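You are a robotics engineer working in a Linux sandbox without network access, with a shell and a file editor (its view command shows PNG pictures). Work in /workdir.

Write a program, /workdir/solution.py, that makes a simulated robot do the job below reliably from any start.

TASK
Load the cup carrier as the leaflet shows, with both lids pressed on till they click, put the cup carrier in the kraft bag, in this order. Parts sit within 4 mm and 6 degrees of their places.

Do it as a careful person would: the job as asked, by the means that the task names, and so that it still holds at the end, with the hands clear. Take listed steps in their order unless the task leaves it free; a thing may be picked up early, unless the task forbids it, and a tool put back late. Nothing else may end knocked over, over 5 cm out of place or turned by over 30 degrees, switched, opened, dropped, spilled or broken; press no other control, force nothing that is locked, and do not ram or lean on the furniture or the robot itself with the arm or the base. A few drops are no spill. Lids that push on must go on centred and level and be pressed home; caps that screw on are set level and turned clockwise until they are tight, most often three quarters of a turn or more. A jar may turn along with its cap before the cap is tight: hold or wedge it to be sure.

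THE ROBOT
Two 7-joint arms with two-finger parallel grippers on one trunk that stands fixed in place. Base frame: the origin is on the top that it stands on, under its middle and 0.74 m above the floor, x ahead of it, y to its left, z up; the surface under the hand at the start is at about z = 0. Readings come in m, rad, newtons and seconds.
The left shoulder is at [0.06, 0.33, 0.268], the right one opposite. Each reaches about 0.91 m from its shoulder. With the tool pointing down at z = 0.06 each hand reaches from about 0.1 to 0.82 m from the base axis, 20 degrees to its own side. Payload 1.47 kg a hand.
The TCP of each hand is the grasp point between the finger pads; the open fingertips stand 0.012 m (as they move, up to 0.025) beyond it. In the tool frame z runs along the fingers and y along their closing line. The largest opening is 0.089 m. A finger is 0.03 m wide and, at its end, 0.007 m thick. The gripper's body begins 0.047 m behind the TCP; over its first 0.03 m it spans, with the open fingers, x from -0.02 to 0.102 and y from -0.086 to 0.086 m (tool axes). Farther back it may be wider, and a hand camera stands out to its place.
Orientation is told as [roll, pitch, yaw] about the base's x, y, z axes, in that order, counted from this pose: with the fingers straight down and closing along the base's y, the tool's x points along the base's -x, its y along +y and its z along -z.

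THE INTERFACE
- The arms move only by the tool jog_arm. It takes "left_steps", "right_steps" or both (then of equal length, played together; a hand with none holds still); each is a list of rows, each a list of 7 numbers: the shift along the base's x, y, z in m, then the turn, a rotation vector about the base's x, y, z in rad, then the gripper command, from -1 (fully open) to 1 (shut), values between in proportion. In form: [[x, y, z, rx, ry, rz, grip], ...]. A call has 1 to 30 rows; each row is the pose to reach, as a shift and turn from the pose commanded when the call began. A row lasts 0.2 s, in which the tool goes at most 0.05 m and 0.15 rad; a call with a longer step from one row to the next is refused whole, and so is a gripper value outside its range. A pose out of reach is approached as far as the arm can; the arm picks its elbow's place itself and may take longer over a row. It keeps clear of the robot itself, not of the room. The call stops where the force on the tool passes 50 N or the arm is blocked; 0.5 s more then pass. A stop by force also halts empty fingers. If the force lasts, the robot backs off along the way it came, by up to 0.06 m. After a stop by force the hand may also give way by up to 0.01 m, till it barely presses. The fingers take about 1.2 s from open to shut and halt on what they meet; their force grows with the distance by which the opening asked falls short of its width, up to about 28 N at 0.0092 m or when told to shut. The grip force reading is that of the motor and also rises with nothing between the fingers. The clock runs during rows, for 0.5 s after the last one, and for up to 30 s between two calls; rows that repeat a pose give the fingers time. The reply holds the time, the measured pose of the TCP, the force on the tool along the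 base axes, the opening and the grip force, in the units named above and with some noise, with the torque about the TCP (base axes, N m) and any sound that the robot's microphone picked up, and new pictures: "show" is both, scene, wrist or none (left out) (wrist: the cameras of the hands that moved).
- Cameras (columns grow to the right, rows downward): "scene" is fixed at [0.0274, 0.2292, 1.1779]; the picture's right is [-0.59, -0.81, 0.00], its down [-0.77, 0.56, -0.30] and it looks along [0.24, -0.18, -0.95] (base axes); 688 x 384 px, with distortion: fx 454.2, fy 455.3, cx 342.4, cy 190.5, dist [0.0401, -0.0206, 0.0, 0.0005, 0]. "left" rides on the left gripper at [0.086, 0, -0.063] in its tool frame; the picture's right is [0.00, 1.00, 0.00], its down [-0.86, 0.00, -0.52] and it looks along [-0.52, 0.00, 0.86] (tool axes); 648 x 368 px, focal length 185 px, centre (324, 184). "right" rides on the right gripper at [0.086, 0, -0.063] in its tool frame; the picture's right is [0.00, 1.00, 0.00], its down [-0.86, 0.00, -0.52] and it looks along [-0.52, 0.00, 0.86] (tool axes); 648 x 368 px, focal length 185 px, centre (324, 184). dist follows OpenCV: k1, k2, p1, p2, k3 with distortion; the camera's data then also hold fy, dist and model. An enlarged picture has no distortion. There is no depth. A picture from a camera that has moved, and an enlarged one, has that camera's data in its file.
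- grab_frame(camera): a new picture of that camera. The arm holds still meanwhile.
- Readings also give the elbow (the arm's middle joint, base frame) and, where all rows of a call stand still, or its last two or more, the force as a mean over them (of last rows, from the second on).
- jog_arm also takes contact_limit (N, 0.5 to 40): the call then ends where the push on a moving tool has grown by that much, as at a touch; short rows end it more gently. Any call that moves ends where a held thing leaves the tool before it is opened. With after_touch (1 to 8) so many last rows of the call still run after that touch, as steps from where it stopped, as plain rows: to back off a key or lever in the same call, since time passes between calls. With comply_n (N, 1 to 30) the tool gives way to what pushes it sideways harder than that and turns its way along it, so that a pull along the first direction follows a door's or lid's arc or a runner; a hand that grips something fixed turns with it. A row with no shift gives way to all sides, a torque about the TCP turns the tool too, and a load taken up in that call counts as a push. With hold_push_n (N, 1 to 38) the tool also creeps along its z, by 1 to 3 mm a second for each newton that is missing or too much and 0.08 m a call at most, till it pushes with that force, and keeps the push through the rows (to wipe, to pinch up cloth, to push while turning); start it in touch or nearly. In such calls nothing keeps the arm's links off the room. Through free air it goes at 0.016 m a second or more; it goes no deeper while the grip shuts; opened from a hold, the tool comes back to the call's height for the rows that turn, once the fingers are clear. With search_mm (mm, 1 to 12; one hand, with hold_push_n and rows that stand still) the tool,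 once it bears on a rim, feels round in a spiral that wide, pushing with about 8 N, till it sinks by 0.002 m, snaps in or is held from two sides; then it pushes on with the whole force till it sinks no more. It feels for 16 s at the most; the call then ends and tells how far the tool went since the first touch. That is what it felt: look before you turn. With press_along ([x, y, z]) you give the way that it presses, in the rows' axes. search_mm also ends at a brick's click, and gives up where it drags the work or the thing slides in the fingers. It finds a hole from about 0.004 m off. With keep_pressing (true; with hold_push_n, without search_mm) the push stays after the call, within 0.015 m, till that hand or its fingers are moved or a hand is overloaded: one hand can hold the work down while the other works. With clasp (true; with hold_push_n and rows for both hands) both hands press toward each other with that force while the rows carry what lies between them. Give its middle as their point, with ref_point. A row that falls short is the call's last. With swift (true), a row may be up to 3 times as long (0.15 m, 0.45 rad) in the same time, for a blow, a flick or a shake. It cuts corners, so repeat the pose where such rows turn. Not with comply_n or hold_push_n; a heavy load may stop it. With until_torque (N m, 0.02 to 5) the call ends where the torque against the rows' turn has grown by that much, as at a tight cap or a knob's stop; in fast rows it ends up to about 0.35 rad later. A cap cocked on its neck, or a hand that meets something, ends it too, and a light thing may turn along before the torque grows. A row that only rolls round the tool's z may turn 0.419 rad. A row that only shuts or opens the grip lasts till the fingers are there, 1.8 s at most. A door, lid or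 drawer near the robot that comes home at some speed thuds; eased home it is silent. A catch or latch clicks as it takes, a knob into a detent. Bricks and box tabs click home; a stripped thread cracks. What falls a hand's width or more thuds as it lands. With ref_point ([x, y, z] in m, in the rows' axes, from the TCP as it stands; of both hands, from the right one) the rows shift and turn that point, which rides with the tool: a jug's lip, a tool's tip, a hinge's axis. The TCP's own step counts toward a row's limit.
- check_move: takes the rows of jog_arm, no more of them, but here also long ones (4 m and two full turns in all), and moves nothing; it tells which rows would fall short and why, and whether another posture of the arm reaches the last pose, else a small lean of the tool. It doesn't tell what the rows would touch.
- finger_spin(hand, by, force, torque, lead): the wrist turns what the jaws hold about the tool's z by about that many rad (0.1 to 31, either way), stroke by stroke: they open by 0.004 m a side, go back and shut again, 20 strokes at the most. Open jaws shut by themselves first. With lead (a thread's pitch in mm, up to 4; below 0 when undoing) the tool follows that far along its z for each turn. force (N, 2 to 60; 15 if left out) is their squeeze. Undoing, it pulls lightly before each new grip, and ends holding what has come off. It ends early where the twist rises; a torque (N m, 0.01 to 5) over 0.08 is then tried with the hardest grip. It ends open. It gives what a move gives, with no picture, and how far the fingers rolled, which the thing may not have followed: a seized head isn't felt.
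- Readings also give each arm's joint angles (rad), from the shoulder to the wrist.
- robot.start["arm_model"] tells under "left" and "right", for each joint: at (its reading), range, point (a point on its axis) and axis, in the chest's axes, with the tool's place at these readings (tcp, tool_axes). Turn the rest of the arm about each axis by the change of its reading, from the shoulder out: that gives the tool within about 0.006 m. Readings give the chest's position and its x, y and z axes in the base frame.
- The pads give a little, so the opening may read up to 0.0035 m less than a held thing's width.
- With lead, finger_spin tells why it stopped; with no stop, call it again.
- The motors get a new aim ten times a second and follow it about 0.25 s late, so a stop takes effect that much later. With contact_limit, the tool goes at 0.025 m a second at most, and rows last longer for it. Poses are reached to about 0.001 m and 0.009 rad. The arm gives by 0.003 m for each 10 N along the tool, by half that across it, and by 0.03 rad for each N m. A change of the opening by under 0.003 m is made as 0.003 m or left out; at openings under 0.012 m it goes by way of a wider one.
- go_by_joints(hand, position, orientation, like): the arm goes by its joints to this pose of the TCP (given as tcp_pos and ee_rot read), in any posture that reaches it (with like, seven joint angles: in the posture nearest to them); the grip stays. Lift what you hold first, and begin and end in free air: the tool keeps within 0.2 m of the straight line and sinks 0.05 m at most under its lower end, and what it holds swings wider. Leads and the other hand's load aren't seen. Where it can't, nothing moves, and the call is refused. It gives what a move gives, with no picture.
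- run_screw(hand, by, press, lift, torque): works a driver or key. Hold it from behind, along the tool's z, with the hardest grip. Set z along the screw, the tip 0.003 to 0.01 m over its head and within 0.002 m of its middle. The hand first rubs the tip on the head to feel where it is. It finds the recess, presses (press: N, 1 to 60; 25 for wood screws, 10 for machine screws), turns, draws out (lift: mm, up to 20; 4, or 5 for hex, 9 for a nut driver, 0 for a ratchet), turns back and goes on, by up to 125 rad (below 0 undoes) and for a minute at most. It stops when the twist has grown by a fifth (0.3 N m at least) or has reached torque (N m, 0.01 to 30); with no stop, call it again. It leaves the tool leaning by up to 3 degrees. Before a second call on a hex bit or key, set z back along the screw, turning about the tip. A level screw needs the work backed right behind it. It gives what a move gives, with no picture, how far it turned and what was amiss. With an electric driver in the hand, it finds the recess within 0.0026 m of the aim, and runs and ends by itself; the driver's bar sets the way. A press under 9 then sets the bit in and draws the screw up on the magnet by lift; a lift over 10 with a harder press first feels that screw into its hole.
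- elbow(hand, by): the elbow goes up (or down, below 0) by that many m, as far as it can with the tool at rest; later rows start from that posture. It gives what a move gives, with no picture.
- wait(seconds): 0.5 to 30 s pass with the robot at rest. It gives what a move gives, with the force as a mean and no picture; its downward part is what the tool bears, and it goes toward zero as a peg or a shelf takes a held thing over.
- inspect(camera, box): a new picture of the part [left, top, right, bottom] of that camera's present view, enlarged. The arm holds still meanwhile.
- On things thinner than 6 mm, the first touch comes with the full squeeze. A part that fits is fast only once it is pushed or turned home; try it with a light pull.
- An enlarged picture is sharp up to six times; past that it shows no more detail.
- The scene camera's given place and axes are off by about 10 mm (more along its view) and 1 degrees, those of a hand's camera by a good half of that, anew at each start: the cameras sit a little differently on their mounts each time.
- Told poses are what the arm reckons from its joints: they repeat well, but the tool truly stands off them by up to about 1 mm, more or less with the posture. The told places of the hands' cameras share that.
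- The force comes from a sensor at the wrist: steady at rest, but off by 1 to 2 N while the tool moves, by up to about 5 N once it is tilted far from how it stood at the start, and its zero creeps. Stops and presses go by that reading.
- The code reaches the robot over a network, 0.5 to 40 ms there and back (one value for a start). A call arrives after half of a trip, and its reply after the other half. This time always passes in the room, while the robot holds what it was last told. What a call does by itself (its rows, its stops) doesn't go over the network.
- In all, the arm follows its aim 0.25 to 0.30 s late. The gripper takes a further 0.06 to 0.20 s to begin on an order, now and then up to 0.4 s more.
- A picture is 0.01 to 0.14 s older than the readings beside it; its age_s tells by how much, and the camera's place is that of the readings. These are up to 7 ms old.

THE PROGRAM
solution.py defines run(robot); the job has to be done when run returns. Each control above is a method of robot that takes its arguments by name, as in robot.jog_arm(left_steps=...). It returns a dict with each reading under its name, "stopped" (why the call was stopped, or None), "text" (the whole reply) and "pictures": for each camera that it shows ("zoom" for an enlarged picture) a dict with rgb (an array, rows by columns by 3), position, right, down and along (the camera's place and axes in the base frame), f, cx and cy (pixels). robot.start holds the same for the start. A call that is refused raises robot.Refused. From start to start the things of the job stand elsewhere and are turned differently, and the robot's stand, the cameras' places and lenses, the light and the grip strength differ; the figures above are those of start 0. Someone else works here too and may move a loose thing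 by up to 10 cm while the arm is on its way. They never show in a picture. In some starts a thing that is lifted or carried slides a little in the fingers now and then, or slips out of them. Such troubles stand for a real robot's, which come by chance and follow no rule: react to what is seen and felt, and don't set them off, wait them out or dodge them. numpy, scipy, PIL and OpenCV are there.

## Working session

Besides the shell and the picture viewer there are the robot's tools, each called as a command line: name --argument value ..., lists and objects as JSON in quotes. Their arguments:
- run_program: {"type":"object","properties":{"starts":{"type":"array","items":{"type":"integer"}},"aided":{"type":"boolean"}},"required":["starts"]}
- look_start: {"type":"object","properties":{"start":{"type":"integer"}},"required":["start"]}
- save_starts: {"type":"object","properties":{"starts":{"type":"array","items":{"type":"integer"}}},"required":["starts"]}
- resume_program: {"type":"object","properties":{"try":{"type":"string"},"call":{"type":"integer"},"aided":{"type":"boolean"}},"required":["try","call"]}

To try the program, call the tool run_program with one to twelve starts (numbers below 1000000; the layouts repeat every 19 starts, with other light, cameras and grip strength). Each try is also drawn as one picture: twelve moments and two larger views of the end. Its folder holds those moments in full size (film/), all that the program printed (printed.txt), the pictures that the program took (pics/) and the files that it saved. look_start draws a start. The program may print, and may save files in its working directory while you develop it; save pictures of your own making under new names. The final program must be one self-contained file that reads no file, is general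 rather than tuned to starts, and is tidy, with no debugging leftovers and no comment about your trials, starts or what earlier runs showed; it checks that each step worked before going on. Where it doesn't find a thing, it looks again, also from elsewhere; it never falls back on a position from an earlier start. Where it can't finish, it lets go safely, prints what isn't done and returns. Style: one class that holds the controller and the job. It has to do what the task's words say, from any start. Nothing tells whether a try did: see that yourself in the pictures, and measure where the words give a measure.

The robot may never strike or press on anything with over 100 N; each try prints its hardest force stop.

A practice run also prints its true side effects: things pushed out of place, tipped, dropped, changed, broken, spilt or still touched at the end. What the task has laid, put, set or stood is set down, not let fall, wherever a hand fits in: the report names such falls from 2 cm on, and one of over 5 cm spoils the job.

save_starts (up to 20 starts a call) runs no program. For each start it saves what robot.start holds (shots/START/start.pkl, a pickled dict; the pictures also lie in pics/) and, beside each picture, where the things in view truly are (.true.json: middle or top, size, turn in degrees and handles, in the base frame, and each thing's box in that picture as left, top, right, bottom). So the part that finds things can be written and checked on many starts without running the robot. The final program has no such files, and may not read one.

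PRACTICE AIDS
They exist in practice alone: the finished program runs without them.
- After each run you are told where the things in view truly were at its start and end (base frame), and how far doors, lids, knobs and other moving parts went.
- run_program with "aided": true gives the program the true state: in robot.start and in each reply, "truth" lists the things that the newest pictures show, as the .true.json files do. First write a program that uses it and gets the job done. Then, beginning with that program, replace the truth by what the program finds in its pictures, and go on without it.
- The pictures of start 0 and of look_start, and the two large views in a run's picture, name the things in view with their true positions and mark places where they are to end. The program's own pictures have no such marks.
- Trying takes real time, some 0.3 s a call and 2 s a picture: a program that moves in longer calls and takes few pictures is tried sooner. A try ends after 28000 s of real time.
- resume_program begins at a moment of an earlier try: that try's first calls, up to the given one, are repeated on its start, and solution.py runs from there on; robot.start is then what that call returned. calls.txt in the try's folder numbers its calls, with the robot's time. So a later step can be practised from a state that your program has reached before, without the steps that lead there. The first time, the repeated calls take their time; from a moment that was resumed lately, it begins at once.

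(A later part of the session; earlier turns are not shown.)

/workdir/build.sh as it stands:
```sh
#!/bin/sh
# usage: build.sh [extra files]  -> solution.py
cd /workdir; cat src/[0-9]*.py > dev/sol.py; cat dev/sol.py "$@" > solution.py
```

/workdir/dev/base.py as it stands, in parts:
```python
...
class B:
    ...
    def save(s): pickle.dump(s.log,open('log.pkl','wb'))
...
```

run_program --starts '[180,181,182,183,184,185,186,187,188,189]'

```text
start 180: the program ran to its end; ended at 867 s after 577 calls; force stops 0; side effects: none; picture: runs/080_start180/film.png
truly, at the start (base frame, m): cup carrier middle [0.32, -0.163, 0.089], turned -18.0 degrees; black tea cup middle [0.13, 0.096, 0.058], turned 106.0 degrees; syrup vial middle [0.466, 0.288, 0.035], turned -145.0 degrees; green tea cup middle [0.272, 0.108, 0.058], turned 107.0 degrees; syrup vial middle [0.485, 0.233, 0.035], turned -135.0 degrees; paper-wrapped straw middle [0.317, 0.228, 0.08], turned -90.0 degrees; paper-wrapped straw middle [0.267, 0.228, 0.08], turned -90.0 degrees; napkin bundle middle [0.192, 0.228, 0.05], turned -180.0 degrees; sip lid middle [0.352, 0.336, 0.01], turned -130.0 degrees; sip lid middle [0.027, 0.226, 0.01], turned 107.0 degrees; kraft bag middle [0.259, -0.41, 0.075]
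truly, at the end (base frame, m): cup carrier middle [0.266, -0.411, 0.089], turned -90.0 degrees; black tea cup middle [0.248, -0.359, 0.07], turned -135.0 degrees; syrup vial middle [0.302, -0.46, 0.047], turned 140.0 degrees; green tea cup middle [0.249, -0.462, 0.07], turned -58.0 degrees; syrup vial middle [0.303, -0.361, 0.047], turned -111.0 degrees; paper-wrapped straw middle [0.302, -0.492, 0.087], turned 180.0 degrees; paper-wrapped straw middle [0.302, -0.331, 0.087], turned -91.0 degrees; napkin bundle middle [0.304, -0.411, 0.057], turned -90.0 degrees; sip lid middle [0.249, -0.462, 0.132], turned 65.0 degrees; sip lid middle [0.248, -0.359, 0.132], turned 136.0 degrees; kraft bag middle [0.26, -0.412, 0.075]

start 181: the program ran to its end; ended at 728 s after 542 calls; force stops 0; side effects: none; picture: runs/080_start181/film.png
truly, at the start (base frame, m): cup carrier middle [0.189, -0.148, 0.089], turned 74.0 degrees; black tea cup middle [0.345, -0.001, 0.058], turned 6.0 degrees; syrup vial middle [0.166, 0.313, 0.035], turned 154.0 degrees; green tea cup middle [0.413, 0.236, 0.058], turned 28.0 degrees; syrup vial middle [0.106, 0.05, 0.035], turned 164.0 degrees; paper-wrapped straw middle [0.293, 0.249, 0.08], turned -85.0 degrees; paper-wrapped straw middle [0.243, 0.245, 0.08], turned -85.0 degrees; napkin bundle middle [0.168, 0.238, 0.05], turned -175.0 degrees; sip lid middle [0.326, 0.11, 0.01], turned 15.0 degrees; sip lid middle [0.396, 0.383, 0.01], turned -28.0 degrees; kraft bag middle [0.259, -0.41, 0.075]
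truly, at the end (base frame, m): cup carrier middle [0.268, -0.411, 0.089], turned -90.0 degrees; black tea cup middle [0.25, -0.359, 0.07], turned 51.0 degrees; syrup vial middle [0.305, -0.363, 0.047], turned 169.0 degrees; green tea cup middle [0.25, -0.464, 0.07], turned 43.0 degrees; syrup vial middle [0.304, -0.461, 0.047], turned 73.0 degrees; paper-wrapped straw middle [0.305, -0.332, 0.087], turned -90.0 degrees; paper-wrapped straw middle [0.304, -0.491, 0.087], turned 45.0 degrees; napkin bundle middle [0.306, -0.412, 0.057], turned -90.0 degrees; sip lid middle [0.25, -0.464, 0.132], turned 47.0 degrees; sip lid middle [0.25, -0.359, 0.132], turned -14.0 degrees; kraft bag middle [0.256, -0.409, 0.071]

start 182: the program ran to its end; ended at 662 s after 472 calls; force stops 0; side effects: none; picture: runs/080_start182/film.png
truly, at the start (base frame, m): cup carrier middle [0.228, 0.077, 0.089], turned -47.0 degrees; black tea cup middle [0.245, 0.263, 0.058], turned 172.0 degrees; syrup vial middle [0.437, 0.378, 0.035], turned -9.0 degrees; green tea cup middle [0.373, 0.625, 0.058], turned -21.0 degrees; syrup vial middle [0.018, 0.601, 0.035], turned -83.0 degrees; paper-wrapped straw middle [0.35, 0.42, 0.08], turned -108.0 degrees; paper-wrapped straw middle [0.302, 0.435, 0.08], turned -108.0 degrees; napkin bundle middle [0.231, 0.458, 0.05], turned 162.0 degrees; sip lid middle [0.346, 0.337, 0.01], turned -175.0 degrees; sip lid middle [0.352, 0.246, 0.01], turned 175.0 degrees; kraft bag middle [0.259, -0.21, 0.075]
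truly, at the end (base frame, m): cup carrier middle [0.268, -0.209, 0.089], turned -90.0 degrees; black tea cup middle [0.251, -0.156, 0.07], turned 157.0 degrees; syrup vial middle [0.305, -0.16, 0.047], turned 171.0 degrees; green tea cup middle [0.25, -0.261, 0.07], turned 114.0 degrees; syrup vial middle [0.305, -0.259, 0.047], turned 97.0 degrees; paper-wrapped straw middle [0.305, -0.128, 0.087], turned 149.0 degrees; paper-wrapped straw middle [0.304, -0.289, 0.087], turned -105.0 degrees; napkin bundle middle [0.306, -0.21, 0.057], turned 89.0 degrees; sip lid middle [0.25, -0.261, 0.132], turned 65.0 degrees; sip lid middle [0.251, -0.156, 0.132], turned 56.0 degrees; kraft bag middle [0.258, -0.209, 0.071]

start 183: the program ran to its end; ended at 734 s after 484 calls; force stops 0; side effects: none; picture: runs/080_start183/film.png
truly, at the start (base frame, m): cup carrier middle [0.287, -0.255, 0.089], turned 128.0 degrees; black tea cup middle [0.278, -0.087, 0.058], turned -111.0 degrees; syrup vial middle [0.388, 0.254, 0.035], turned -139.0 degrees; green tea cup middle [-0.014, 0.202, 0.058], turned -95.0 degrees; syrup vial middle [0.31, 0.237, 0.035], turned -160.0 degrees; paper-wrapped straw middle [0.376, 0.141, 0.08], turned -75.0 degrees; paper-wrapped straw middle [0.328, 0.128, 0.08], turned -75.0 degrees; napkin bundle middle [0.255, 0.109, 0.05], turned -165.0 degrees; sip lid middle [0.089, -0.165, 0.01], turned -157.0 degrees; sip lid middle [0.119, 0.044, 0.01], turned -6.0 degrees; kraft bag middle [0.259, -0.51, 0.075]; leaflet middle [0.583, -0.11, 0.133], turned -77.0 degrees
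truly, at the end (base frame, m): cup carrier middle [0.269, -0.509, 0.089], turned -90.0 degrees; black tea cup middle [0.251, -0.457, 0.07], turned -142.0 degrees; syrup vial middle [0.305, -0.558, 0.047], turned 145.0 degrees; green tea cup middle [0.252, -0.563, 0.07], turned -64.0 degrees; syrup vial middle [0.306, -0.46, 0.047], turned 65.0 degrees; paper-wrapped straw middle [0.306, -0.429, 0.087], turned -120.0 degrees; paper-wrapped straw middle [0.304, -0.589, 0.087], turned -135.0 degrees; napkin bundle middle [0.307, -0.508, 0.057], turned 90.0 degrees; sip lid middle [0.251, -0.457, 0.132], turned -38.0 degrees; sip lid middle [0.252, -0.563, 0.132], turned -5.0 degrees; kraft bag middle [0.257, -0.511, 0.071]

start 184: the program ran to its end; ended at 732 s after 480 calls; force stops 0; side effects: none; picture: runs/080_start184/film.png
truly, at the start (base frame, m): cup carrier middle [0.264, 0.013, 0.089], turned -171.0 degrees; black tea cup middle [0.386, 0.186, 0.058], turned -62.0 degrees; syrup vial middle [0.12, 0.574, 0.035], turned 135.0 degrees; green tea cup middle [0.26, 0.252, 0.058], turned -32.0 degrees; syrup vial middle [0.381, 0.425, 0.035], turned 130.0 degrees; paper-wrapped straw middle [0.287, 0.444, 0.08], turned -69.0 degrees; paper-wrapped straw middle [0.241, 0.426, 0.08], turned -69.0 degrees; napkin bundle middle [0.17, 0.399, 0.05], turned -159.0 degrees; sip lid middle [0.061, 0.158, 0.01], turned 154.0 degrees; sip lid middle [0.233, 0.561, 0.01], turned -73.0 degrees; kraft bag middle [0.259, -0.21, 0.075]
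truly, at the end (base frame, m): cup carrier middle [0.268, -0.209, 0.089], turned -90.0 degrees; black tea cup middle [0.252, -0.158, 0.07], turned 148.0 degrees; syrup vial middle [0.306, -0.258, 0.047], turned -30.0 degrees; green tea cup middle [0.252, -0.261, 0.07], turned -17.0 degrees; syrup vial middle [0.305, -0.16, 0.047], turned -154.0 degrees; paper-wrapped straw middle [0.303, -0.129, 0.087], turned 76.0 degrees; paper-wrapped straw middle [0.305, -0.288, 0.087], turned 90.0 degrees; napkin bundle middle [0.305, -0.208, 0.057], turned 90.0 degrees; sip lid middle [0.252, -0.261, 0.132], turned -85.0 degrees; sip lid middle [0.252, -0.158, 0.132], turned -163.0 degrees; kraft bag middle [0.258, -0.21, 0.071]

start 185: the program ran to its end; ended at 668 s after 458 calls; force stops 0; side effects: none; picture: runs/080_start185/film.png
truly, at the start (base frame, m): cup carrier middle [0.147, -0.124, 0.089], turned -70.0 degrees; black tea cup middle [0.356, -0.148, 0.058], turned -57.0 degrees; syrup vial middle [0.409, 0.314, 0.035], turned 92.0 degrees; green tea cup middle [0.4, 0.098, 0.058], turned -91.0 degrees; syrup vial middle [0.158, 0.175, 0.035], turned 84.0 degrees; paper-wrapped straw middle [0.346, 0.248, 0.08], turned -88.0 degrees; paper-wrapped straw middle [0.296, 0.246, 0.08], turned -88.0 degrees; napkin bundle middle [0.221, 0.244, 0.05], turned -178.0 degrees; sip lid middle [0.24, 0.091, 0.01], turned -64.0 degrees; sip lid middle [0.242, 0.346, 0.01], turned -102.0 degrees; kraft bag middle [0.259, -0.41, 0.075]
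truly, at the end (base frame, m): cup carrier middle [0.266, -0.411, 0.089], turned -90.0 degrees; black tea cup middle [0.248, -0.359, 0.07], turned -87.0 degrees; syrup vial middle [0.302, -0.46, 0.047], turned 33.0 degrees; green tea cup middle [0.248, -0.463, 0.07], turned -59.0 degrees; syrup vial middle [0.302, -0.362, 0.047], turned -156.0 degrees; paper-wrapped straw middle [0.303, -0.331, 0.087], turned 60.0 degrees; paper-wrapped straw middle [0.303, -0.492, 0.087], turned -135.0 degrees; napkin bundle middle [0.303, -0.412, 0.057], turned -90.0 degrees; sip lid middle [0.248, -0.463, 0.132], turned -62.0 degrees; sip lid middle [0.248, -0.359, 0.132], turned -133.0 degrees; kraft bag middle [0.259, -0.408, 0.071]

start 186: the program ran to its end; ended at 567 s after 408 calls; force stops 0; side effects: none; picture: runs/080_start186/film.png
truly, at the start (base frame, m): cup carrier middle [0.263, 0.04, 0.089], turned 14.0 degrees; black tea cup middle [0.247, 0.243, 0.058], turned -111.0 degrees; syrup vial middle [0.198, 0.162, 0.035], turned -136.0 degrees; green tea cup middle [0.21, 0.573, 0.058], turned -101.0 degrees; syrup vial middle [0.283, 0.525, 0.035], turned 47.0 degrees; paper-wrapped straw middle [0.423, 0.398, 0.08], turned -84.0 degrees; paper-wrapped straw middle [0.373, 0.393, 0.08], turned -84.0 degrees; napkin bundle middle [0.298, 0.385, 0.05], turned -174.0 degrees; sip lid middle [0.409, 0.181, 0.01], turned -40.0 degrees; sip lid middle [0.131, 0.434, 0.01], turned 46.0 degrees; kraft bag middle [0.259, -0.21, 0.075]
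truly, at the end (base frame, m): cup carrier middle [0.265, -0.21, 0.089], turned -91.0 degrees; black tea cup middle [0.249, -0.158, 0.07], turned 99.0 degrees; syrup vial middle [0.304, -0.162, 0.047], turned 10.0 degrees; green tea cup middle [0.247, -0.261, 0.07], turned 167.0 degrees; syrup vial middle [0.301, -0.261, 0.047], turned -74.0 degrees; paper-wrapped straw middle [0.303, -0.131, 0.087], turned 36.0 degrees; paper-wrapped straw middle [0.301, -0.291, 0.087], turned 113.0 degrees; napkin bundle middle [0.304, -0.21, 0.057], turned 88.0 degrees; sip lid middle [0.249, -0.158, 0.132], turned -176.0 degrees; sip lid middle [0.247, -0.261, 0.132], turned -102.0 degrees; kraft bag middle [0.259, -0.21, 0.075]

start 187: the program ran to its end; ended at 596 s after 429 calls; force stops 0; side effects: none; picture: runs/080_start187/film.png
truly, at the start (base frame, m): cup carrier middle [0.228, 0.124, 0.089], turned -20.0 degrees; black tea cup middle [0.317, 0.302, 0.058], turned -23.0 degrees; syrup vial middle [0.17, 0.686, 0.035], turned 77.0 degrees; green tea cup middle [0.346, 0.521, 0.058], turned 14.0 degrees; syrup vial middle [0.339, 0.388, 0.035], turned -17.0 degrees; paper-wrapped straw middle [0.269, 0.51, 0.08], turned -89.0 degrees; paper-wrapped straw middle [0.219, 0.509, 0.08], turned -89.0 degrees; napkin bundle middle [0.144, 0.508, 0.05], turned -179.0 degrees; sip lid middle [0.213, 0.359, 0.01], turned -163.0 degrees; sip lid middle [-0.008, 0.576, 0.01], turned -157.0 degrees; kraft bag middle [0.259, -0.11, 0.075]
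truly, at the end (base frame, m): cup carrier middle [0.267, -0.109, 0.089], turned -90.0 degrees; black tea cup middle [0.251, -0.057, 0.07], turned 114.0 degrees; syrup vial middle [0.304, -0.159, 0.047], turned -103.0 degrees; green tea cup middle [0.251, -0.161, 0.07], turned -121.0 degrees; syrup vial middle [0.303, -0.06, 0.047], turned -167.0 degrees; paper-wrapped straw middle [0.303, -0.029, 0.087], turned 31.0 degrees; paper-wrapped straw middle [0.304, -0.189, 0.087], turned -135.0 degrees; napkin bundle middle [0.304, -0.11, 0.057], turned 91.0 degrees; sip lid middle [0.251, -0.161, 0.132], turned 93.0 degrees; sip lid middle [0.251, -0.057, 0.132], turned -7.0 degrees; kraft bag middle [0.258, -0.11, 0.07]
truly, parts that move: light switch rocker turns from -7 (shut) to 7 (open) degrees: 7 at the start, 7 to 7 on the way, 7 at the end

start 188: the program ran to its end; ended at 660 s after 435 calls; force stops 0; side effects: none; picture: runs/080_start188/film.png
truly, at the start (base frame, m): cup carrier middle [0.094, -0.202, 0.089], turned 3.0 degrees; black tea cup middle [0.269, -0.034, 0.058], turned -148.0 degrees; syrup vial middle [0.402, 0.242, 0.035], turned 128.0 degrees; green tea cup middle [0.203, 0.234, 0.058], turned 52.0 degrees; syrup vial middle [0.057, 0.137, 0.035], turned 116.0 degrees; paper-wrapped straw middle [0.375, 0.077, 0.08], turned -111.0 degrees; paper-wrapped straw middle [0.328, 0.094, 0.08], turned -111.0 degrees; napkin bundle middle [0.258, 0.121, 0.05], turned 159.0 degrees; sip lid middle [0.115, -0.001, 0.01], turned 41.0 degrees; sip lid middle [0.321, -0.267, 0.01], turned 32.0 degrees; kraft bag middle [0.259, -0.51, 0.075]
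truly, at the end (base frame, m): cup carrier middle [0.268, -0.51, 0.089], turned -90.0 degrees; black tea cup middle [0.251, -0.46, 0.07], turned 167.0 degrees; syrup vial middle [0.306, -0.56, 0.047], turned 13.0 degrees; green tea cup middle [0.25, -0.563, 0.07], turned -52.0 degrees; syrup vial middle [0.306, -0.461, 0.047], turned -100.0 degrees; paper-wrapped straw middle [0.306, -0.431, 0.087], turned 45.0 degrees; paper-wrapped straw middle [0.305, -0.59, 0.087], turned 45.0 degrees; napkin bundle middle [0.306, -0.51, 0.057], turned 91.0 degrees; sip lid middle [0.251, -0.46, 0.132], turned 101.0 degrees; sip lid middle [0.25, -0.563, 0.132], turned 168.0 degrees; kraft bag middle [0.258, -0.51, 0.071]

start 189: the program ran to its end; ended at 579 s after 413 calls; force stops 0; side effects: none; picture: runs/080_start189/film.png
truly, at the start (base frame, m): cup carrier middle [0.247, -0.188, 0.089], turned -77.0 degrees; black tea cup middle [0.333, 0.263, 0.058], turned -107.0 degrees; syrup vial middle [0.211, 0.322, 0.035], turned 61.0 degrees; green tea cup middle [0.406, -0.103, 0.058], turned -57.0 degrees; syrup vial middle [0.169, 0.045, 0.035], turned 152.0 degrees; paper-wrapped straw middle [0.345, 0.132, 0.08], turned -90.0 degrees; paper-wrapped straw middle [0.295, 0.132, 0.08], turned -90.0 degrees; napkin bundle middle [0.22, 0.131, 0.05], turned -180.0 degrees; sip lid middle [0.351, 0.022, 0.01], turned 127.0 degrees; sip lid middle [0.071, 0.156, 0.01], turned -178.0 degrees; kraft bag middle [0.259, -0.51, 0.075]
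truly, at the end (base frame, m): cup carrier middle [0.267, -0.511, 0.089], turned -90.0 degrees; black tea cup middle [0.249, -0.46, 0.07], turned -138.0 degrees; syrup vial middle [0.305, -0.462, 0.047], turned 136.0 degrees; green tea cup middle [0.25, -0.564, 0.07], turned -103.0 degrees; syrup vial middle [0.304, -0.56, 0.047], turned -178.0 degrees; paper-wrapped straw middle [0.304, -0.432, 0.087], turned -136.0 degrees; paper-wrapped straw middle [0.303, -0.591, 0.087], turned -150.0 degrees; napkin bundle middle [0.304, -0.511, 0.057], turned -90.0 degrees; sip lid middle [0.25, -0.564, 0.132], turned -9.0 degrees; sip lid middle [0.249, -0.46, 0.132], turned -149.0 degrees; kraft bag middle [0.255, -0.513, 0.071]
```

```bash
cd /workdir && for d in runs/080_*; do echo "== $d: $(ls $d | tr '\n' ' ')"; cat $d/printed.txt; done; head -c 1500 runs/080_start180/calls.txt; echo; grep -il click runs/080_start180/* 2>/dev/null
```

```text
== runs/080_start180: calls.txt film film.png pics printed.txt solution.py 
== runs/080_start181: calls.txt film film.png pics printed.txt solution.py 
== runs/080_start182: calls.txt film film.png pics printed.txt solution.py 
== runs/080_start183: calls.txt film film.png pics printed.txt solution.py 
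== runs/080_start184: calls.txt film film.png pics printed.txt solution.py 
== runs/080_start185: calls.txt film film.png pics printed.txt solution.py 
== runs/080_start186: calls.txt film film.png pics printed.txt solution.py 
== runs/080_start187: calls.txt film film.png pics printed.txt solution.py 
== runs/080_start188: calls.txt film film.png pics printed.txt solution.py 
== runs/080_start189: calls.txt film film.png pics printed.txt solution.py 
1 4.5 s go_by_joints
2 7.6 s go_by_joints
3 9.8 s go_by_joints
4 10.8 s wait
5 10.8 s grab_frame
6 12.9 s go_by_joints
7 13.9 s wait
8 13.9 s grab_frame
9 16.0 s go_by_joints
10 17.0 s wait
11 17.0 s grab_frame
12 19.4 s go_by_joints
13 20.5 s wait
14 20.5 s grab_frame
15 22.4 s go_by_joints
16 23.4 s wait
17 23.4 s grab_frame
18 25.9 s go_by_joints
19 26.9 s wait
20 26.9 s grab_frame
21 29.7 s go_by_joints
22 30.7 s wait
23 30.7 s grab_frame
24 33.2 s go_by_joints
25 34.2 s wait
26 34.2 s grab_frame
27 36.2 s go_by_joints
28 37.2 s wait
29 37.2 s grab_frame
30 39.3 s go_by_joints
31 40.3 s wait
32 40.3 s grab_frame
33 44.2 s go_by_joints
34 47.2 s go_by_joints
35 50.0 s go_by_joints
36 52.1 s go_by_joints
37 54.2 s go_by_joints
38 55.2 s wait
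39 55.2 s grab_frame
40 57.3 s go_by_joints
41 58.3 s wait
42 58.3 s grab_frame
43 60.5 s go_by_joints
44 61.5 s wait
45 61.5 s grab_frame
46 63.4 s go_by_joints
47 64.4 s wait
48 64.4 s grab_frame
49 66.8 s go_by_joints
50 67.8 s wait
51 67.8 s grab_frame
52 69.7 s go_by_joints
53 70.7 s wait
54 70.7 s grab_frame
55 73.1 s go_by_joints
56 74.1 s wait
57 74.1 s grab_frame
58 76.0 s go_by_joints
59 77.0 s wait
60 77.0 s grab_frame
61 79.1 s go_by_joints
62 80.1 s wait
63 80.2 s grab_frame
64 82.3 s go_by_joints
65 83.3 s wait
66 83.3 s grab_frame
67 88.7 s go_by_joints
68 89.7 s wait
69 89.7 s grab_frame
70 91.7 s go_by_joints
71 92.7 s wait
72 92.7 s grab_frame
73 94.9 s go_by_joints
74 95.9 s wait
75 95.9 s grab_frame
76 97.9 s go_by_j
runs/080_start180/solution.py
```

View /workdir/runs/080_start180/film.png

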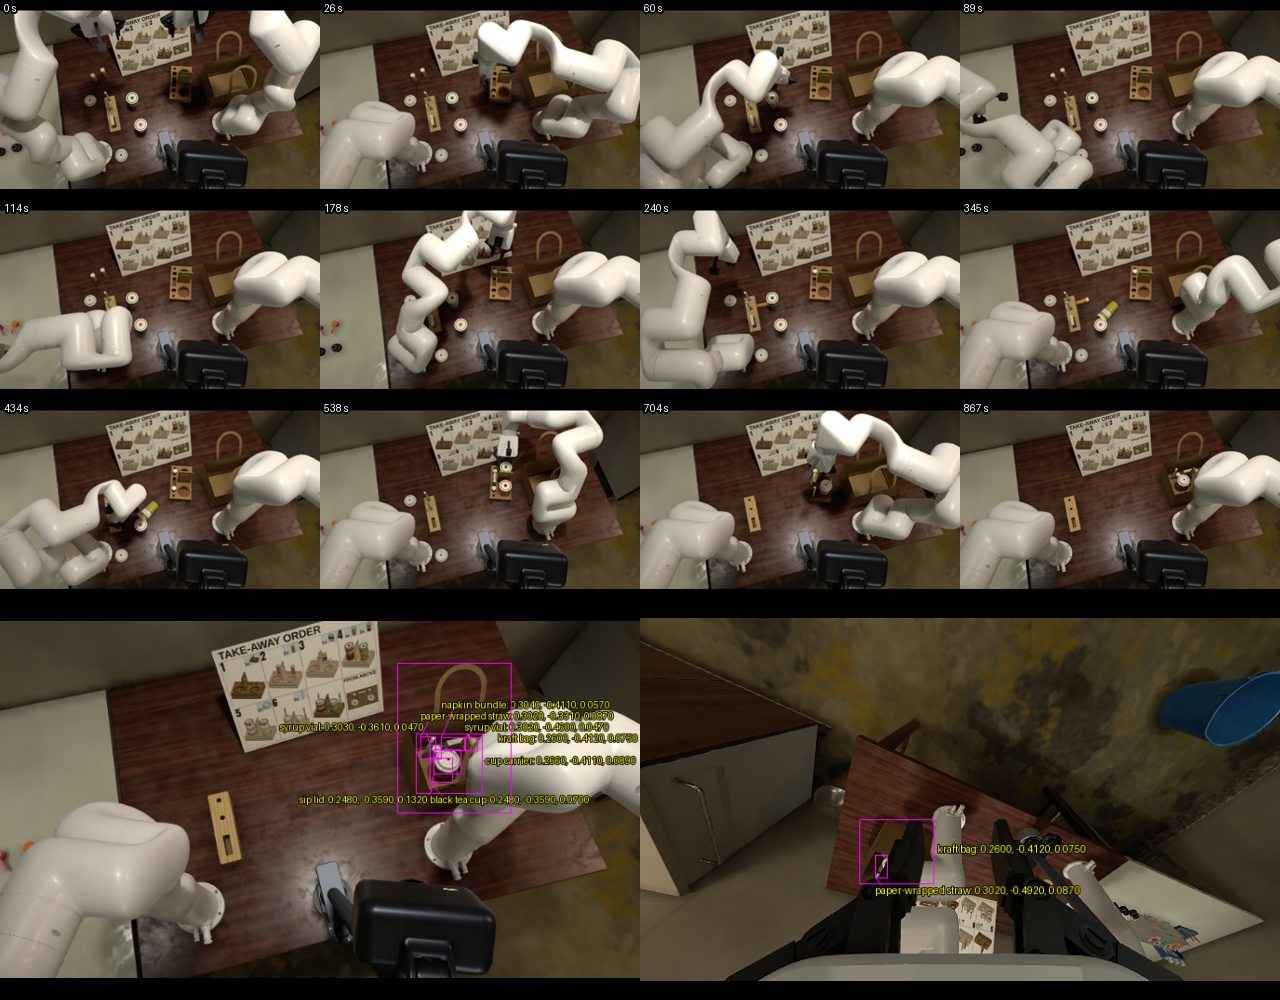

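```bash
cd /workdir && ls runs/080_start180/film runs/080_start180/pics | head -300 | tr '\n' ' '; echo; awk '$2>170 && $2<470' runs/080_start180/calls.txt | tr '\n' ';'
```

```text
runs/080_start180/film: 00_0s.png 01_26s.png 02_60s.png 03_89s.png 04_114s.png 05_178s.png 06_240s.png 07_345s.png 08_434s.png 09_538s.png 10_704s.png 11_867s.png  runs/080_start180/pics: 000_left.json 000_left.png 000_right.json 000_right.png 000_scene.json 000_scene.png 006_right.json 006_right.png 010_right.json 010_right.png 013_right.json 013_right.png 017_right.json 017_right.png 020_right.json 020_right.png 024_right.json 024_right.png 027_right.json 027_right.png 031_right.json 031_right.png 034_right.json 034_right.png 038_right.json 038_right.png 047_left.json 047_left.png 050_left.json 050_left.png 054_left.json 054_left.png 057_left.json 057_left.png 061_left.json 061_left.png 064_left.json 064_left.png 068_left.json 068_left.png 071_left.json 071_left.png 075_left.json 075_left.png 078_left.json 078_left.png 082_left.json 082_left.png 085_left.json 085_left.png 089_left.json 089_left.png 092_left.json 092_left.png 096_left.json 096_left.png 099_left.json 099_left.png 103_left.json 103_left.png 106_left.json 106_left.png 110_left.json 110_left.png 113_left.json 113_left.png 118_left.json 118_left.png 119_zoom.json 119_zoom.png 122_left.json 122_left.png 123_zoom.json 123_zoom.png 132_left.json 132_left.png 133_zoom.json 133_zoom.png 134_zoom.json 134_zoom.png 142_left.json 142_left.png 143_zoom.json 143_zoom.png 149_left.json 149_left.png 150_zoom.json 150_zoom.png 153_left.json 153_left.png 154_zoom.json 154_zoom.png 163_left.json 163_left.png 164_zoom.json 164_zoom.png 167_left.json 167_left.png 168_zoom.json 168_zoom.png 172_left.json 172_left.png 173_zoom.json 173_zoom.png 176_left.json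 176_left.png 177_zoom.json 177_zoom.png 180_left.json 180_left.png 181_zoom.json 181_zoom.png 185_left.json 185_left.png 186_zoom.json 186_zoom.png 189_left.json 189_left.png 190_zoom.json 190_zoom.png 193_left.json 193_left.png 194_zoom.json 194_zoom.png 197_left.json 197_left.png 198_zoom.json 198_zoom.png 202_left.json 202_left.png 203_zoom.json 203_zoom.png 208_left.json 208_left.png 209_zoom.json 209_zoom.png 212_left.json 212_left.png 213_zoom.json 213_zoom.png 221_left.json 221_left.png 222_zoom.json 222_zoom.png 225_left.json 225_left.png 226_zoom.json 226_zoom.png 229_left.json 229_left.png 230_zoom.json 230_zoom.png 233_left.json 233_left.png 234_zoom.json 234_zoom.png 237_left.json 237_left.png 238_zoom.json 238_zoom.png 247_right.json 247_right.png 255_left.json 255_left.png 256_zoom.json 256_zoom.png 259_left.json 259_left.png 260_zoom.json 260_zoom.png 263_left.json 263_left.png 264_zoom.json 264_zoom.png 267_left.json 267_left.png 268_zoom.json 268_zoom.png 272_left.json 272_left.png 273_zoom.json 273_zoom.png 278_left.json 278_left.png 279_zoom.json 279_zoom.png 282_left.json 282_left.png 283_zoom.json 283_zoom.png 291_left.json 291_left.png 292_zoom.json 292_zoom.png 293_zoom.json 293_zoom.png 300_left.json 300_left.png 301_zoom.json 301_zoom.png 305_left.json 305_left.png 306_zoom.json 306_zoom.png 310_left.json 310_left.png 311_zoom.json 311_zoom.png 317_left.json 317_left.png 318_zoom.json 318_zoom.png 319_zoom.json 319_zoom.png 326_left.json 326_left.png 327_zoom.json 327_zoom.png 332_left.json 332_left.png 333_zoom.json 333_zoom.png 336_left.json 336_left.png 337_zoom.json 337_zoom.png 343_left.json 343_left.png 344_zoom.json 344_zoom.png 345_zoom.json 345_zoom.png 353_left.json 353_left.png 354_zoom.json 354_zoom.png 364_right.json 364_right.png 365_zoom.json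 365_zoom.png 368_right.json 368_right.png 369_zoom.json 369_zoom.png 376_right.json 376_right.png 377_zoom.json 377_zoom.png 378_zoom.json 378_zoom.png 386_right.json 386_right.png 387_zoom.json 387_zoom.png 394_left.json 394_left.png 395_zoom.json 395_zoom.png 398_left.json 398_left.png 399_zoom.json 399_zoom.png 406_left.json 406_left.png 407_zoom.json 407_zoom.png 408_zoom.json 408_zoom.png 421_left.json 421_left.png 422_zoom.json 422_zoom.png 432_right.json 432_right.png 433_zoom.json 433_zoom.png 436_right.json 436_right.png 437_zoom.json 437_zoom.png 443_right.json 443_right.png 444_zoom.json 444_zoom.png 445_zoom.json 
115 171.0 s jog_arm;116 171.8 s jog_arm;117 174.6 s jog_arm;118 175.9 s jog_arm;119 177.6 s jog_arm;120 178.6 s wait;121 178.6 s grab_frame;122 178.7 s inspect;123 182.9 s jog_arm;124 184.2 s go_by_joints;125 186.1 s go_by_joints;126 187.1 s wait;127 187.1 s grab_frame;128 187.2 s inspect;129 189.3 s jog_arm;130 190.3 s wait;131 190.3 s grab_frame;132 190.4 s inspect;133 192.6 s jog_arm;134 194.1 s jog_arm;135 196.6 s jog_arm;136 198.8 s go_by_joints;137 199.5 s jog_arm;138 203.2 s go_by_joints;139 204.2 s wait;140 204.2 s grab_frame;141 204.2 s inspect;142 206.6 s go_by_joints;143 207.6 s wait;144 207.6 s grab_frame;145 207.6 s inspect;146 209.5 s go_by_joints;147 210.6 s wait;148 210.6 s grab_frame;149 210.6 s inspect;150 212.8 s go_by_joints;151 213.8 s wait;152 213.8 s grab_frame;153 213.8 s inspect;154 215.8 s go_by_joints;155 216.8 s wait;156 216.8 s grab_frame;157 216.9 s inspect;158 227.6 s go_by_joints;159 228.6 s wait;160 228.6 s grab_frame;161 228.6 s inspect;162 230.6 s go_by_joints;163 231.6 s wait;164 231.6 s grab_frame;165 231.6 s inspect;166 233.9 s go_by_joints;167 234.9 s wait;168 234.9 s grab_frame;169 234.9 s inspect;170 236.8 s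 go_by_joints;171 237.8 s wait;172 237.8 s grab_frame;173 237.8 s inspect;174 240.2 s go_by_joints;175 241.2 s wait;176 241.2 s grab_frame;177 241.2 s inspect;178 273.2 s jog_arm;179 275.9 s go_by_joints;180 276.9 s wait;181 276.9 s grab_frame;182 277.1 s inspect;183 279.2 s jog_arm;184 280.2 s wait;185 280.2 s grab_frame;186 280.3 s inspect;187 282.7 s jog_arm;188 284.2 s jog_arm;189 285.7 s jog_arm;190 287.0 s jog_arm;191 290.0 s go_by_joints;192 291.0 s wait;193 291.1 s grab_frame;194 291.1 s inspect;195 293.5 s go_by_joints;196 294.5 s wait;197 294.5 s grab_frame;198 294.5 s inspect;199 296.4 s go_by_joints;200 297.4 s wait;201 297.4 s grab_frame;202 297.4 s inspect;203 299.6 s go_by_joints;204 300.6 s wait;205 300.6 s grab_frame;206 300.6 s inspect;207 302.7 s go_by_joints;208 303.7 s wait;209 303.7 s grab_frame;210 303.7 s inspect;211 326.1 s go_by_joints;212 329.1 s go_by_joints;213 330.8 s jog_arm;214 333.2 s go_by_joints;215 336.0 s go_by_joints;216 338.6 s go_by_joints;217 339.6 s wait;218 339.6 s grab_frame;219 341.8 s go_by_joints;220 344.8 s go_by_joints;221 347.1 s go_by_joints;222 349.9 s go_by_joints;223 352.5 s go_by_joints;224 353.5 s wait;225 353.5 s grab_frame;226 353.5 s inspect;227 355.8 s go_by_joints;228 356.8 s wait;229 356.8 s grab_frame;230 356.8 s inspect;231 358.9 s go_by_joints;232 360.0 s wait;233 360.0 s grab_frame;234 360.0 s inspect;235 361.9 s go_by_joints;236 362.9 s wait;237 362.9 s grab_frame;238 362.9 s inspect;239 365.3 s go_by_joints;240 366.3 s wait;241 366.3 s grab_frame;242 366.3 s inspect;243 391.0 s jog_arm;244 392.8 s go_by_joints;245 393.8 s wait;246 393.8 s grab_frame;247 393.9 s inspect;248 396.1 s jog_arm;249 397.1 s wait;250 397.1 s grab_frame;251 397.2 s inspect;252 399.3 s jog_arm;253 400.9 s jog_arm;254 403.4 s jog_arm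;255 405.4 s go_by_joints;256 411.9 s go_by_joints;257 412.9 s wait;258 412.9 s grab_frame;259 412.9 s inspect;260 413.0 s inspect;261 415.1 s jog_arm;262 415.8 s jog_arm;263 418.6 s jog_arm;264 420.0 s jog_arm;265 421.8 s jog_arm;266 422.8 s wait;267 422.8 s grab_frame;268 422.9 s inspect;269 426.6 s jog_arm;270 429.9 s go_by_joints;271 430.9 s wait;272 430.9 s grab_frame;273 430.9 s inspect;274 433.3 s jog_arm;275 434.3 s wait;276 434.3 s grab_frame;277 434.3 s inspect;278 436.7 s jog_arm;279 438.8 s jog_arm;280 441.3 s jog_arm;281 444.6 s go_by_joints;282 445.6 s wait;283 445.6 s grab_frame;284 445.7 s inspect;285 445.7 s inspect;286 447.7 s jog_arm;287 448.4 s jog_arm;288 451.2 s jog_arm;289 452.5 s jog_arm;290 454.3 s jog_arm;291 455.3 s wait;292 455.3 s grab_frame;293 455.3 s inspect;294 457.3 s jog_arm;295 459.2 s go_by_joints;296 460.2 s wait;297 460.2 s grab_frame;298 460.3 s inspect;299 462.5 s jog_arm;300 463.5 s wait;301 463.5 s grab_frame;302 463.5 s inspect;303 465.9 s jog_arm;304 467.4 s jog_arm;
```

```bash
cd /workdir && python - <<'E'
from PIL import Image, ImageDraw
import glob,os
d='runs/080_start180/pics/'
names=['153_left','163_left','172_left','185_left','202_left','208_left','212_left','221_left','229_left','255_left','267_left','278_left']
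W,H=486,276
im=Image.new('RGB',(W*3,H*4))
for i,n in enumerate(names):
    p=Image.open(d+n+'.png').convert('RGB').resize((W,H))
    ImageDraw.Draw(p).text((4,4),n,fill=(255,255,0))
    im.paste(p,((i%3)*W,(i//3)*H))
im.save('/tmp/m180.png')
E
```

```text
(no output)
```

View /tmp/m180.png

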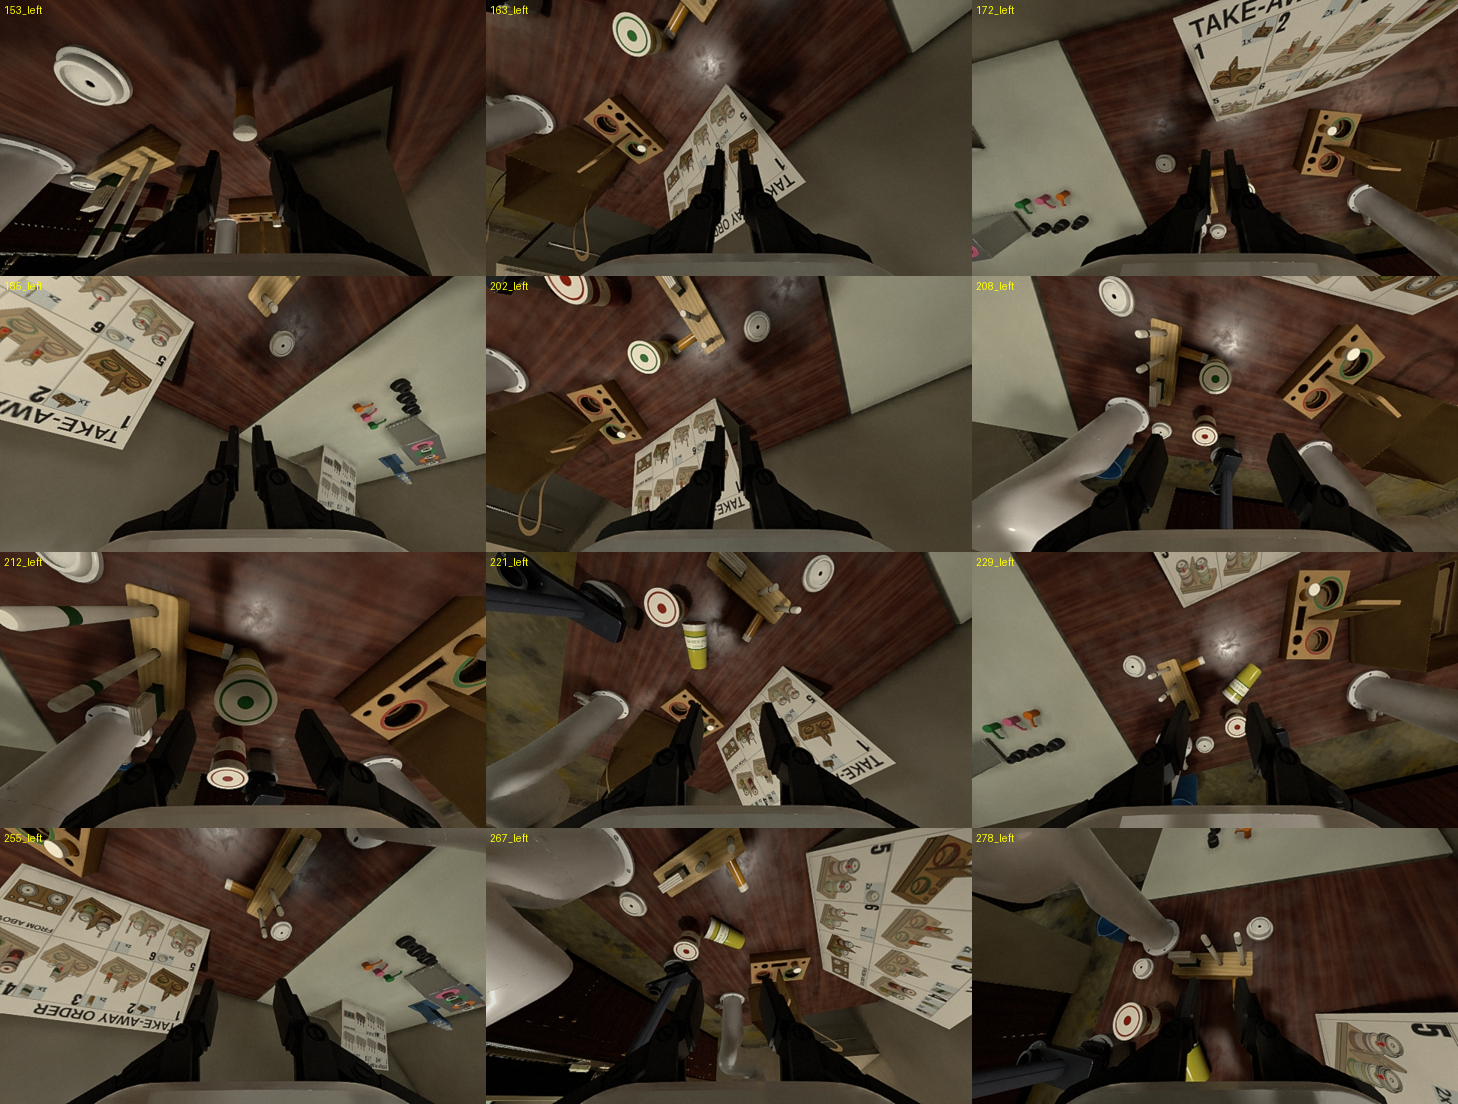

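```bash
cd /workdir && cp solution.py /workdir/dev/solution_run080.py && cat dev/trace.py && ./build.sh dev/trace.py
```

```text
# ---- development trace
import pickle, time, traceback, sys
np.set_printoptions(precision=1, suppress=True, linewidth=200)
NAMES = {'cup carrier': 'carrier', 'black tea cup': 'cup', 'green tea cup': 'cup', 'syrup vial': 'vial', 'paper-wrapped straw': 'straw',
         'napkin bundle': 'napkin', 'sip lid': 'lid', 'kraft bag': 'bag', 'leaflet': 'leaflet', 'straw stand': 'stand'}
MID = dict(carrier=0.0885, cup=0.0575, vial=0.035, straw=0.075, napkin=0.045, lid=0.01, bag=0.075, leaflet=0.133, stand=0.02)


class Spy:
    def __init__(s, robot, log):
        s.r, s.log, s.truth, s.start, s.Refused, s.n, s.time = robot, log, [], robot.start, robot.Refused, 0, 0

    def __getattr__(s, name):
        def f(**kw):
            s.n += 1
            try: r = getattr(s.r, name)(**kw)
            except s.Refused as e:
                s.log('  REFUSED', name, str(e)[:200]); raise
            s.time = r.get('time', s.time)
            if r.get('truth') is not None and r.get('pictures'): s.truth = r['truth']
            heard = [l for l in r['text'].split('\n') if l.startswith('heard')]
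            if r['stopped'] or heard or 'hold_push_n' in kw:
                h = 'left' if 'left_steps' in kw or kw.get('hand') == 'left' else 'right'
                s.log('  ', name, str(r['stopped'])[:110], heard, np.array(r.get(h + '_tcp_pos', 0)) * 1e3, r.get(h + '_contact_force'), r.get(h + '_grip_width'))
            return r
        return f


class Traced(Packer):
    def __init__(s, robot):
        s.file = open('trace.txt', 'w'); s.fits = []; s.snaps = []; s.depth = 0; s.quiet = False
        super().__init__(Spy(robot, s.log))

    def log(s, *a):
        print('%4d %5.0f' % (s.robot.n, s.robot.time), *a, file=s.file, flush=True)

    def err(s, thing):
        c = moved(thing.frame, Z * MID[thing.kind])
        T = [t for t in s.robot.truth if NAMES.get(t['name']) == thing.kind]
        if not T: return ''
        t = min(T, key=lambda t: np.linalg.norm(c - t['centre']))
        return 'err %s tilt %.1f/%s' % ((c - t['centre']) * 1e3, np.degrees(np.arccos(min(thing.frame[2, 2], 1))), t.get('tilt'))

    def fit(s, thing, views, reach, leeway=STANDING, axes=np.eye(3)):
        before = thing.frame
        state = [(t.kind, t.frame, t is thing) for t in s.things]
        q = super().fit(thing, views, reach, leeway, axes)
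        if len(views) == 1 and not s.quiet:
            zoom = views[0].focal > 190
            n = sum(len(e) for _, e in s.sightings(thing, views))
            if zoom or n > 0.3 * len(EDGES[thing.kind]):
                d = (moved(thing.frame, Z * MID[thing.kind]) - moved(before, Z * MID[thing.kind])) @ axes * 1e3
                if zoom or q < 0.36:
                    s.log('   fit#%d' % len(s.fits), 'HELD' if leeway is GRIPPED else 'zoom' if zoom else 'wide', thing.kind, 'q %.2f n %d' % (q, n), 'd', d, np.degrees(turn_between(before, thing.frame) @ axes), s.err(thing))
                s.fits.append(dict(kind=thing.kind, before=before, after=thing.frame, view=views[0], reach=reach, leeway=leeway, axes=axes, q=q, state=state,
                                   mounts={h: m.copy() for h, m in s.mounts.items()}, truth=s.robot.truth, call=s.robot.n))
        return q

    def survey(s):
        super().survey()
        s.log('survey', [(t.kind, t.colour, (t.frame[:3, 3] * 1e3).round().tolist()) for t in s.things])

    def take(s, plan):
        thing = plan.thing
        s.log('TAKE', thing.kind, plan.hand, 'lean %.0f' % np.degrees(lean(plan.pick.tool @ DOWN)), 'margins %.2f %.2f' % (plan.pick.margin, getattr(plan, 'place', plan.pick).margin), thing.frame[:3, 3] * 1e3, '->', hasattr(plan, 'seat') and plan.seat.base and plan.seat.base.kind)
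        r = super().take(plan)
        if not r: s.log('  NOT TAKEN', s.reply[plan.hand + '_grip_width']); print('not taken', thing.kind, s.robot.n)
        return r

    def put(s, plan):
        thing = plan.thing
        s.log('PUT', thing.kind, plan.seat.base and plan.seat.base.kind, 'width %.4f' % s.way.gripped)
        r = super().put(plan)
        s.log('  done' if r else '  NOT IN', thing.place[:3, 3] * 1e3, 'lean %.1f' % np.degrees(lean(thing.place)))
        if not r: print('not in', thing.kind, s.robot.n)
        elif not s.seated(thing): print('shifted' if not plan.seat.base else 'NOT SEATED', thing.kind, s.robot.n)
        return r

    def measure_grasp(s, view):
        s.check_grip()
        thing = s.held; before = thing.frame; s.quiet = True; n = len(s.fits)
        state = [(t.kind, t.frame, t is thing) for t in s.things]
        super().measure_grasp(view)
        s.quiet = False
        axes = view.tool[:3, :3]; after = thing.frame
        q = Packer.fit(s, thing, [s.zoomed], 0.002, GRIPPED, axes); thing.frame = after
        d = (moved(after, s.way.point) - moved(before, s.way.point)) @ axes * 1e3
        s.log('   fit#%d' % n, 'HELD', thing.kind, 'q %.2f' % q, 'd', d, np.degrees(turn_between(before, after) @ axes), s.err(thing))
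        s.fits.append(dict(kind=thing.kind, before=before, after=after, view=s.zoomed, reach=0.003, leeway=GRIPPED, axes=axes, q=q, state=state, gripped=s.way.gripped,
                           mounts={h: m.copy() for h, m in s.mounts.items()}, truth=s.robot.truth, call=s.robot.n))

    def fit_from(s, thing, starts, views, *a):
        if len(starts) < 2 or s.quiet: return super().fit_from(thing, starts, views, *a)
        before = thing.frame; s.quiet = True; q = super().fit_from(thing, starts, views, *a); s.quiet = False
        if len(views) == 1:
            s.log('   fit#%d' % len(s.fits), 'multi', thing.kind, 'q %.2f' % q, s.err(thing))
            s.fits.append(dict(kind=thing.kind, before=before, after=thing.frame, view=views[0], reach=a[0], leeway=a[1], axes=np.eye(3), q=q, state=[(t.kind, t.frame, t is thing) for t in s.things],
                               mounts={h: m.copy() for h, m in s.mounts.items()}, truth=s.robot.truth, call=s.robot.n))
        return q

    def straighten(s, straw):
        s.snap('straighten'); n = s.robot.n; r = super().straighten(straw); s.log('STRAIGHTEN', r, s.robot.n - n, 'calls'); return r

    def grip(s, hand, opening):
        r = super().grip(hand, opening)
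        if np.linalg.norm(s.reply[hand + '_contact_force']) > 5: s.log('  grip force', s.reply[hand + '_contact_force'])
        return r

    def close_up(s, *a, **k):
        s.zoomed = super().close_up(*a, **k); return s.zoomed

    def snap(s, tag, **extra):
        index = {id(t): i for i, t in enumerate(s.things)}
        way = s.held and {k: v for k, v in vars(s.way).items() if k != 'origin'}
        s.snaps.append(dict(tag=tag, call=s.robot.n, things=[(t.kind, t.place, index.get(id(t.base)), t.colour) for t in s.things], held=index.get(id(s.held)), way=way,
                            reply={k: v for k, v in s.reply.items() if k != 'pictures'}, mounts={h: m.copy() for h, m in s.mounts.items()},
                            opening=dict(s.opening), working=s.working, truth=s.robot.truth, start={k: v for k, v in s.robot.start.items() if k != 'pictures'},
                            ground=s.ground and s.ground.points, failures=list(s.failures), hover=s.hover, **extra))
        s.log('  snap#%d' % (len(s.snaps) - 1), tag)

    def travel(s, hand, goal):
        r = super().travel(hand, goal)
        if not r: s.snap('travel failed', hand=hand, goal=goal)
        return r

    def advance(s, part):
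        s.snap('advance ' + part.kind, part=s.things.index(part))
        try: super().advance(part)
        except Missing as m:
            s.log('  MISSING', [t.kind for t in m.args]); raise

    def glide(s, hand, target, *a, **k):
        r = super().glide(hand, target, *a, **k)
        if not r and not s.reply['stopped'] and np.linalg.norm(s.tool(hand)[:3, 3] - target[:3, 3]) > 0.0045:
            s.log('  SHORT', (s.tool(hand)[:3, 3] - target[:3, 3]) * 1e3, s.reply['text'][:300].replace('\n', ' | ')); s.snap('short', hand=hand, target=target)
        return r

    def search(s, thing, views, spot, radius):
        s.snap('search ' + thing.kind, thing=s.things.index(thing), views=[{k: v for k, v in vars(v).items() if k != 'features'} for v in views], spot=spot, radius=radius)
        t = time.process_time(); R = super().search(thing, views, spot, radius); r = max(R, key=lambda e: e[0], default=(0, None))
        s.log('  search %.2f' % r[0], r[1] is not None and (r[1][:3, 3] * 1e3, '%.0f' % np.degrees(lean(r[1]))), '%.0fs' % (time.process_time() - t)); return R

    def hand_over(s):
        h = s.working; s.log('HAND OVER'); super().hand_over(); s.log('  passed', h != s.working, s.way.gripped); print('hand over', h != s.working, s.robot.n)

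    def push(s, thing):
        s.log("PUSH", thing.kind); print("push", thing.kind, s.robot.n); super().push(thing)

    def find_again(s, thing):
        before = thing.frame
        s.log('FIND AGAIN', thing.kind); print('find again', thing.kind, s.robot.n)
        r = super().find_again(thing)
        s.log('  found', r, (thing.frame[:3, 3] - before[:3, 3]) * 1e3, s.err(thing), [(t['centre'], t.get('tilt')) for t in s.robot.truth if NAMES.get(t['name']) == thing.kind]); return r


def finish(c, job):
    try: job()
    except Exception:
        traceback.print_exc(file=c.file); traceback.print_exc(limit=-2, file=sys.stdout)
    finally:
        for f in c.fits:
            if not isinstance(f['view'], dict): f['view'] = vars(f['view'])
        pickle.dump(c.fits, open('fits.pkl', 'wb')); pickle.dump(c.snaps, open('snaps.pkl', 'wb')); c.file.close()


def run(robot):
    c = Traced(robot); finish(c, c.work)
```

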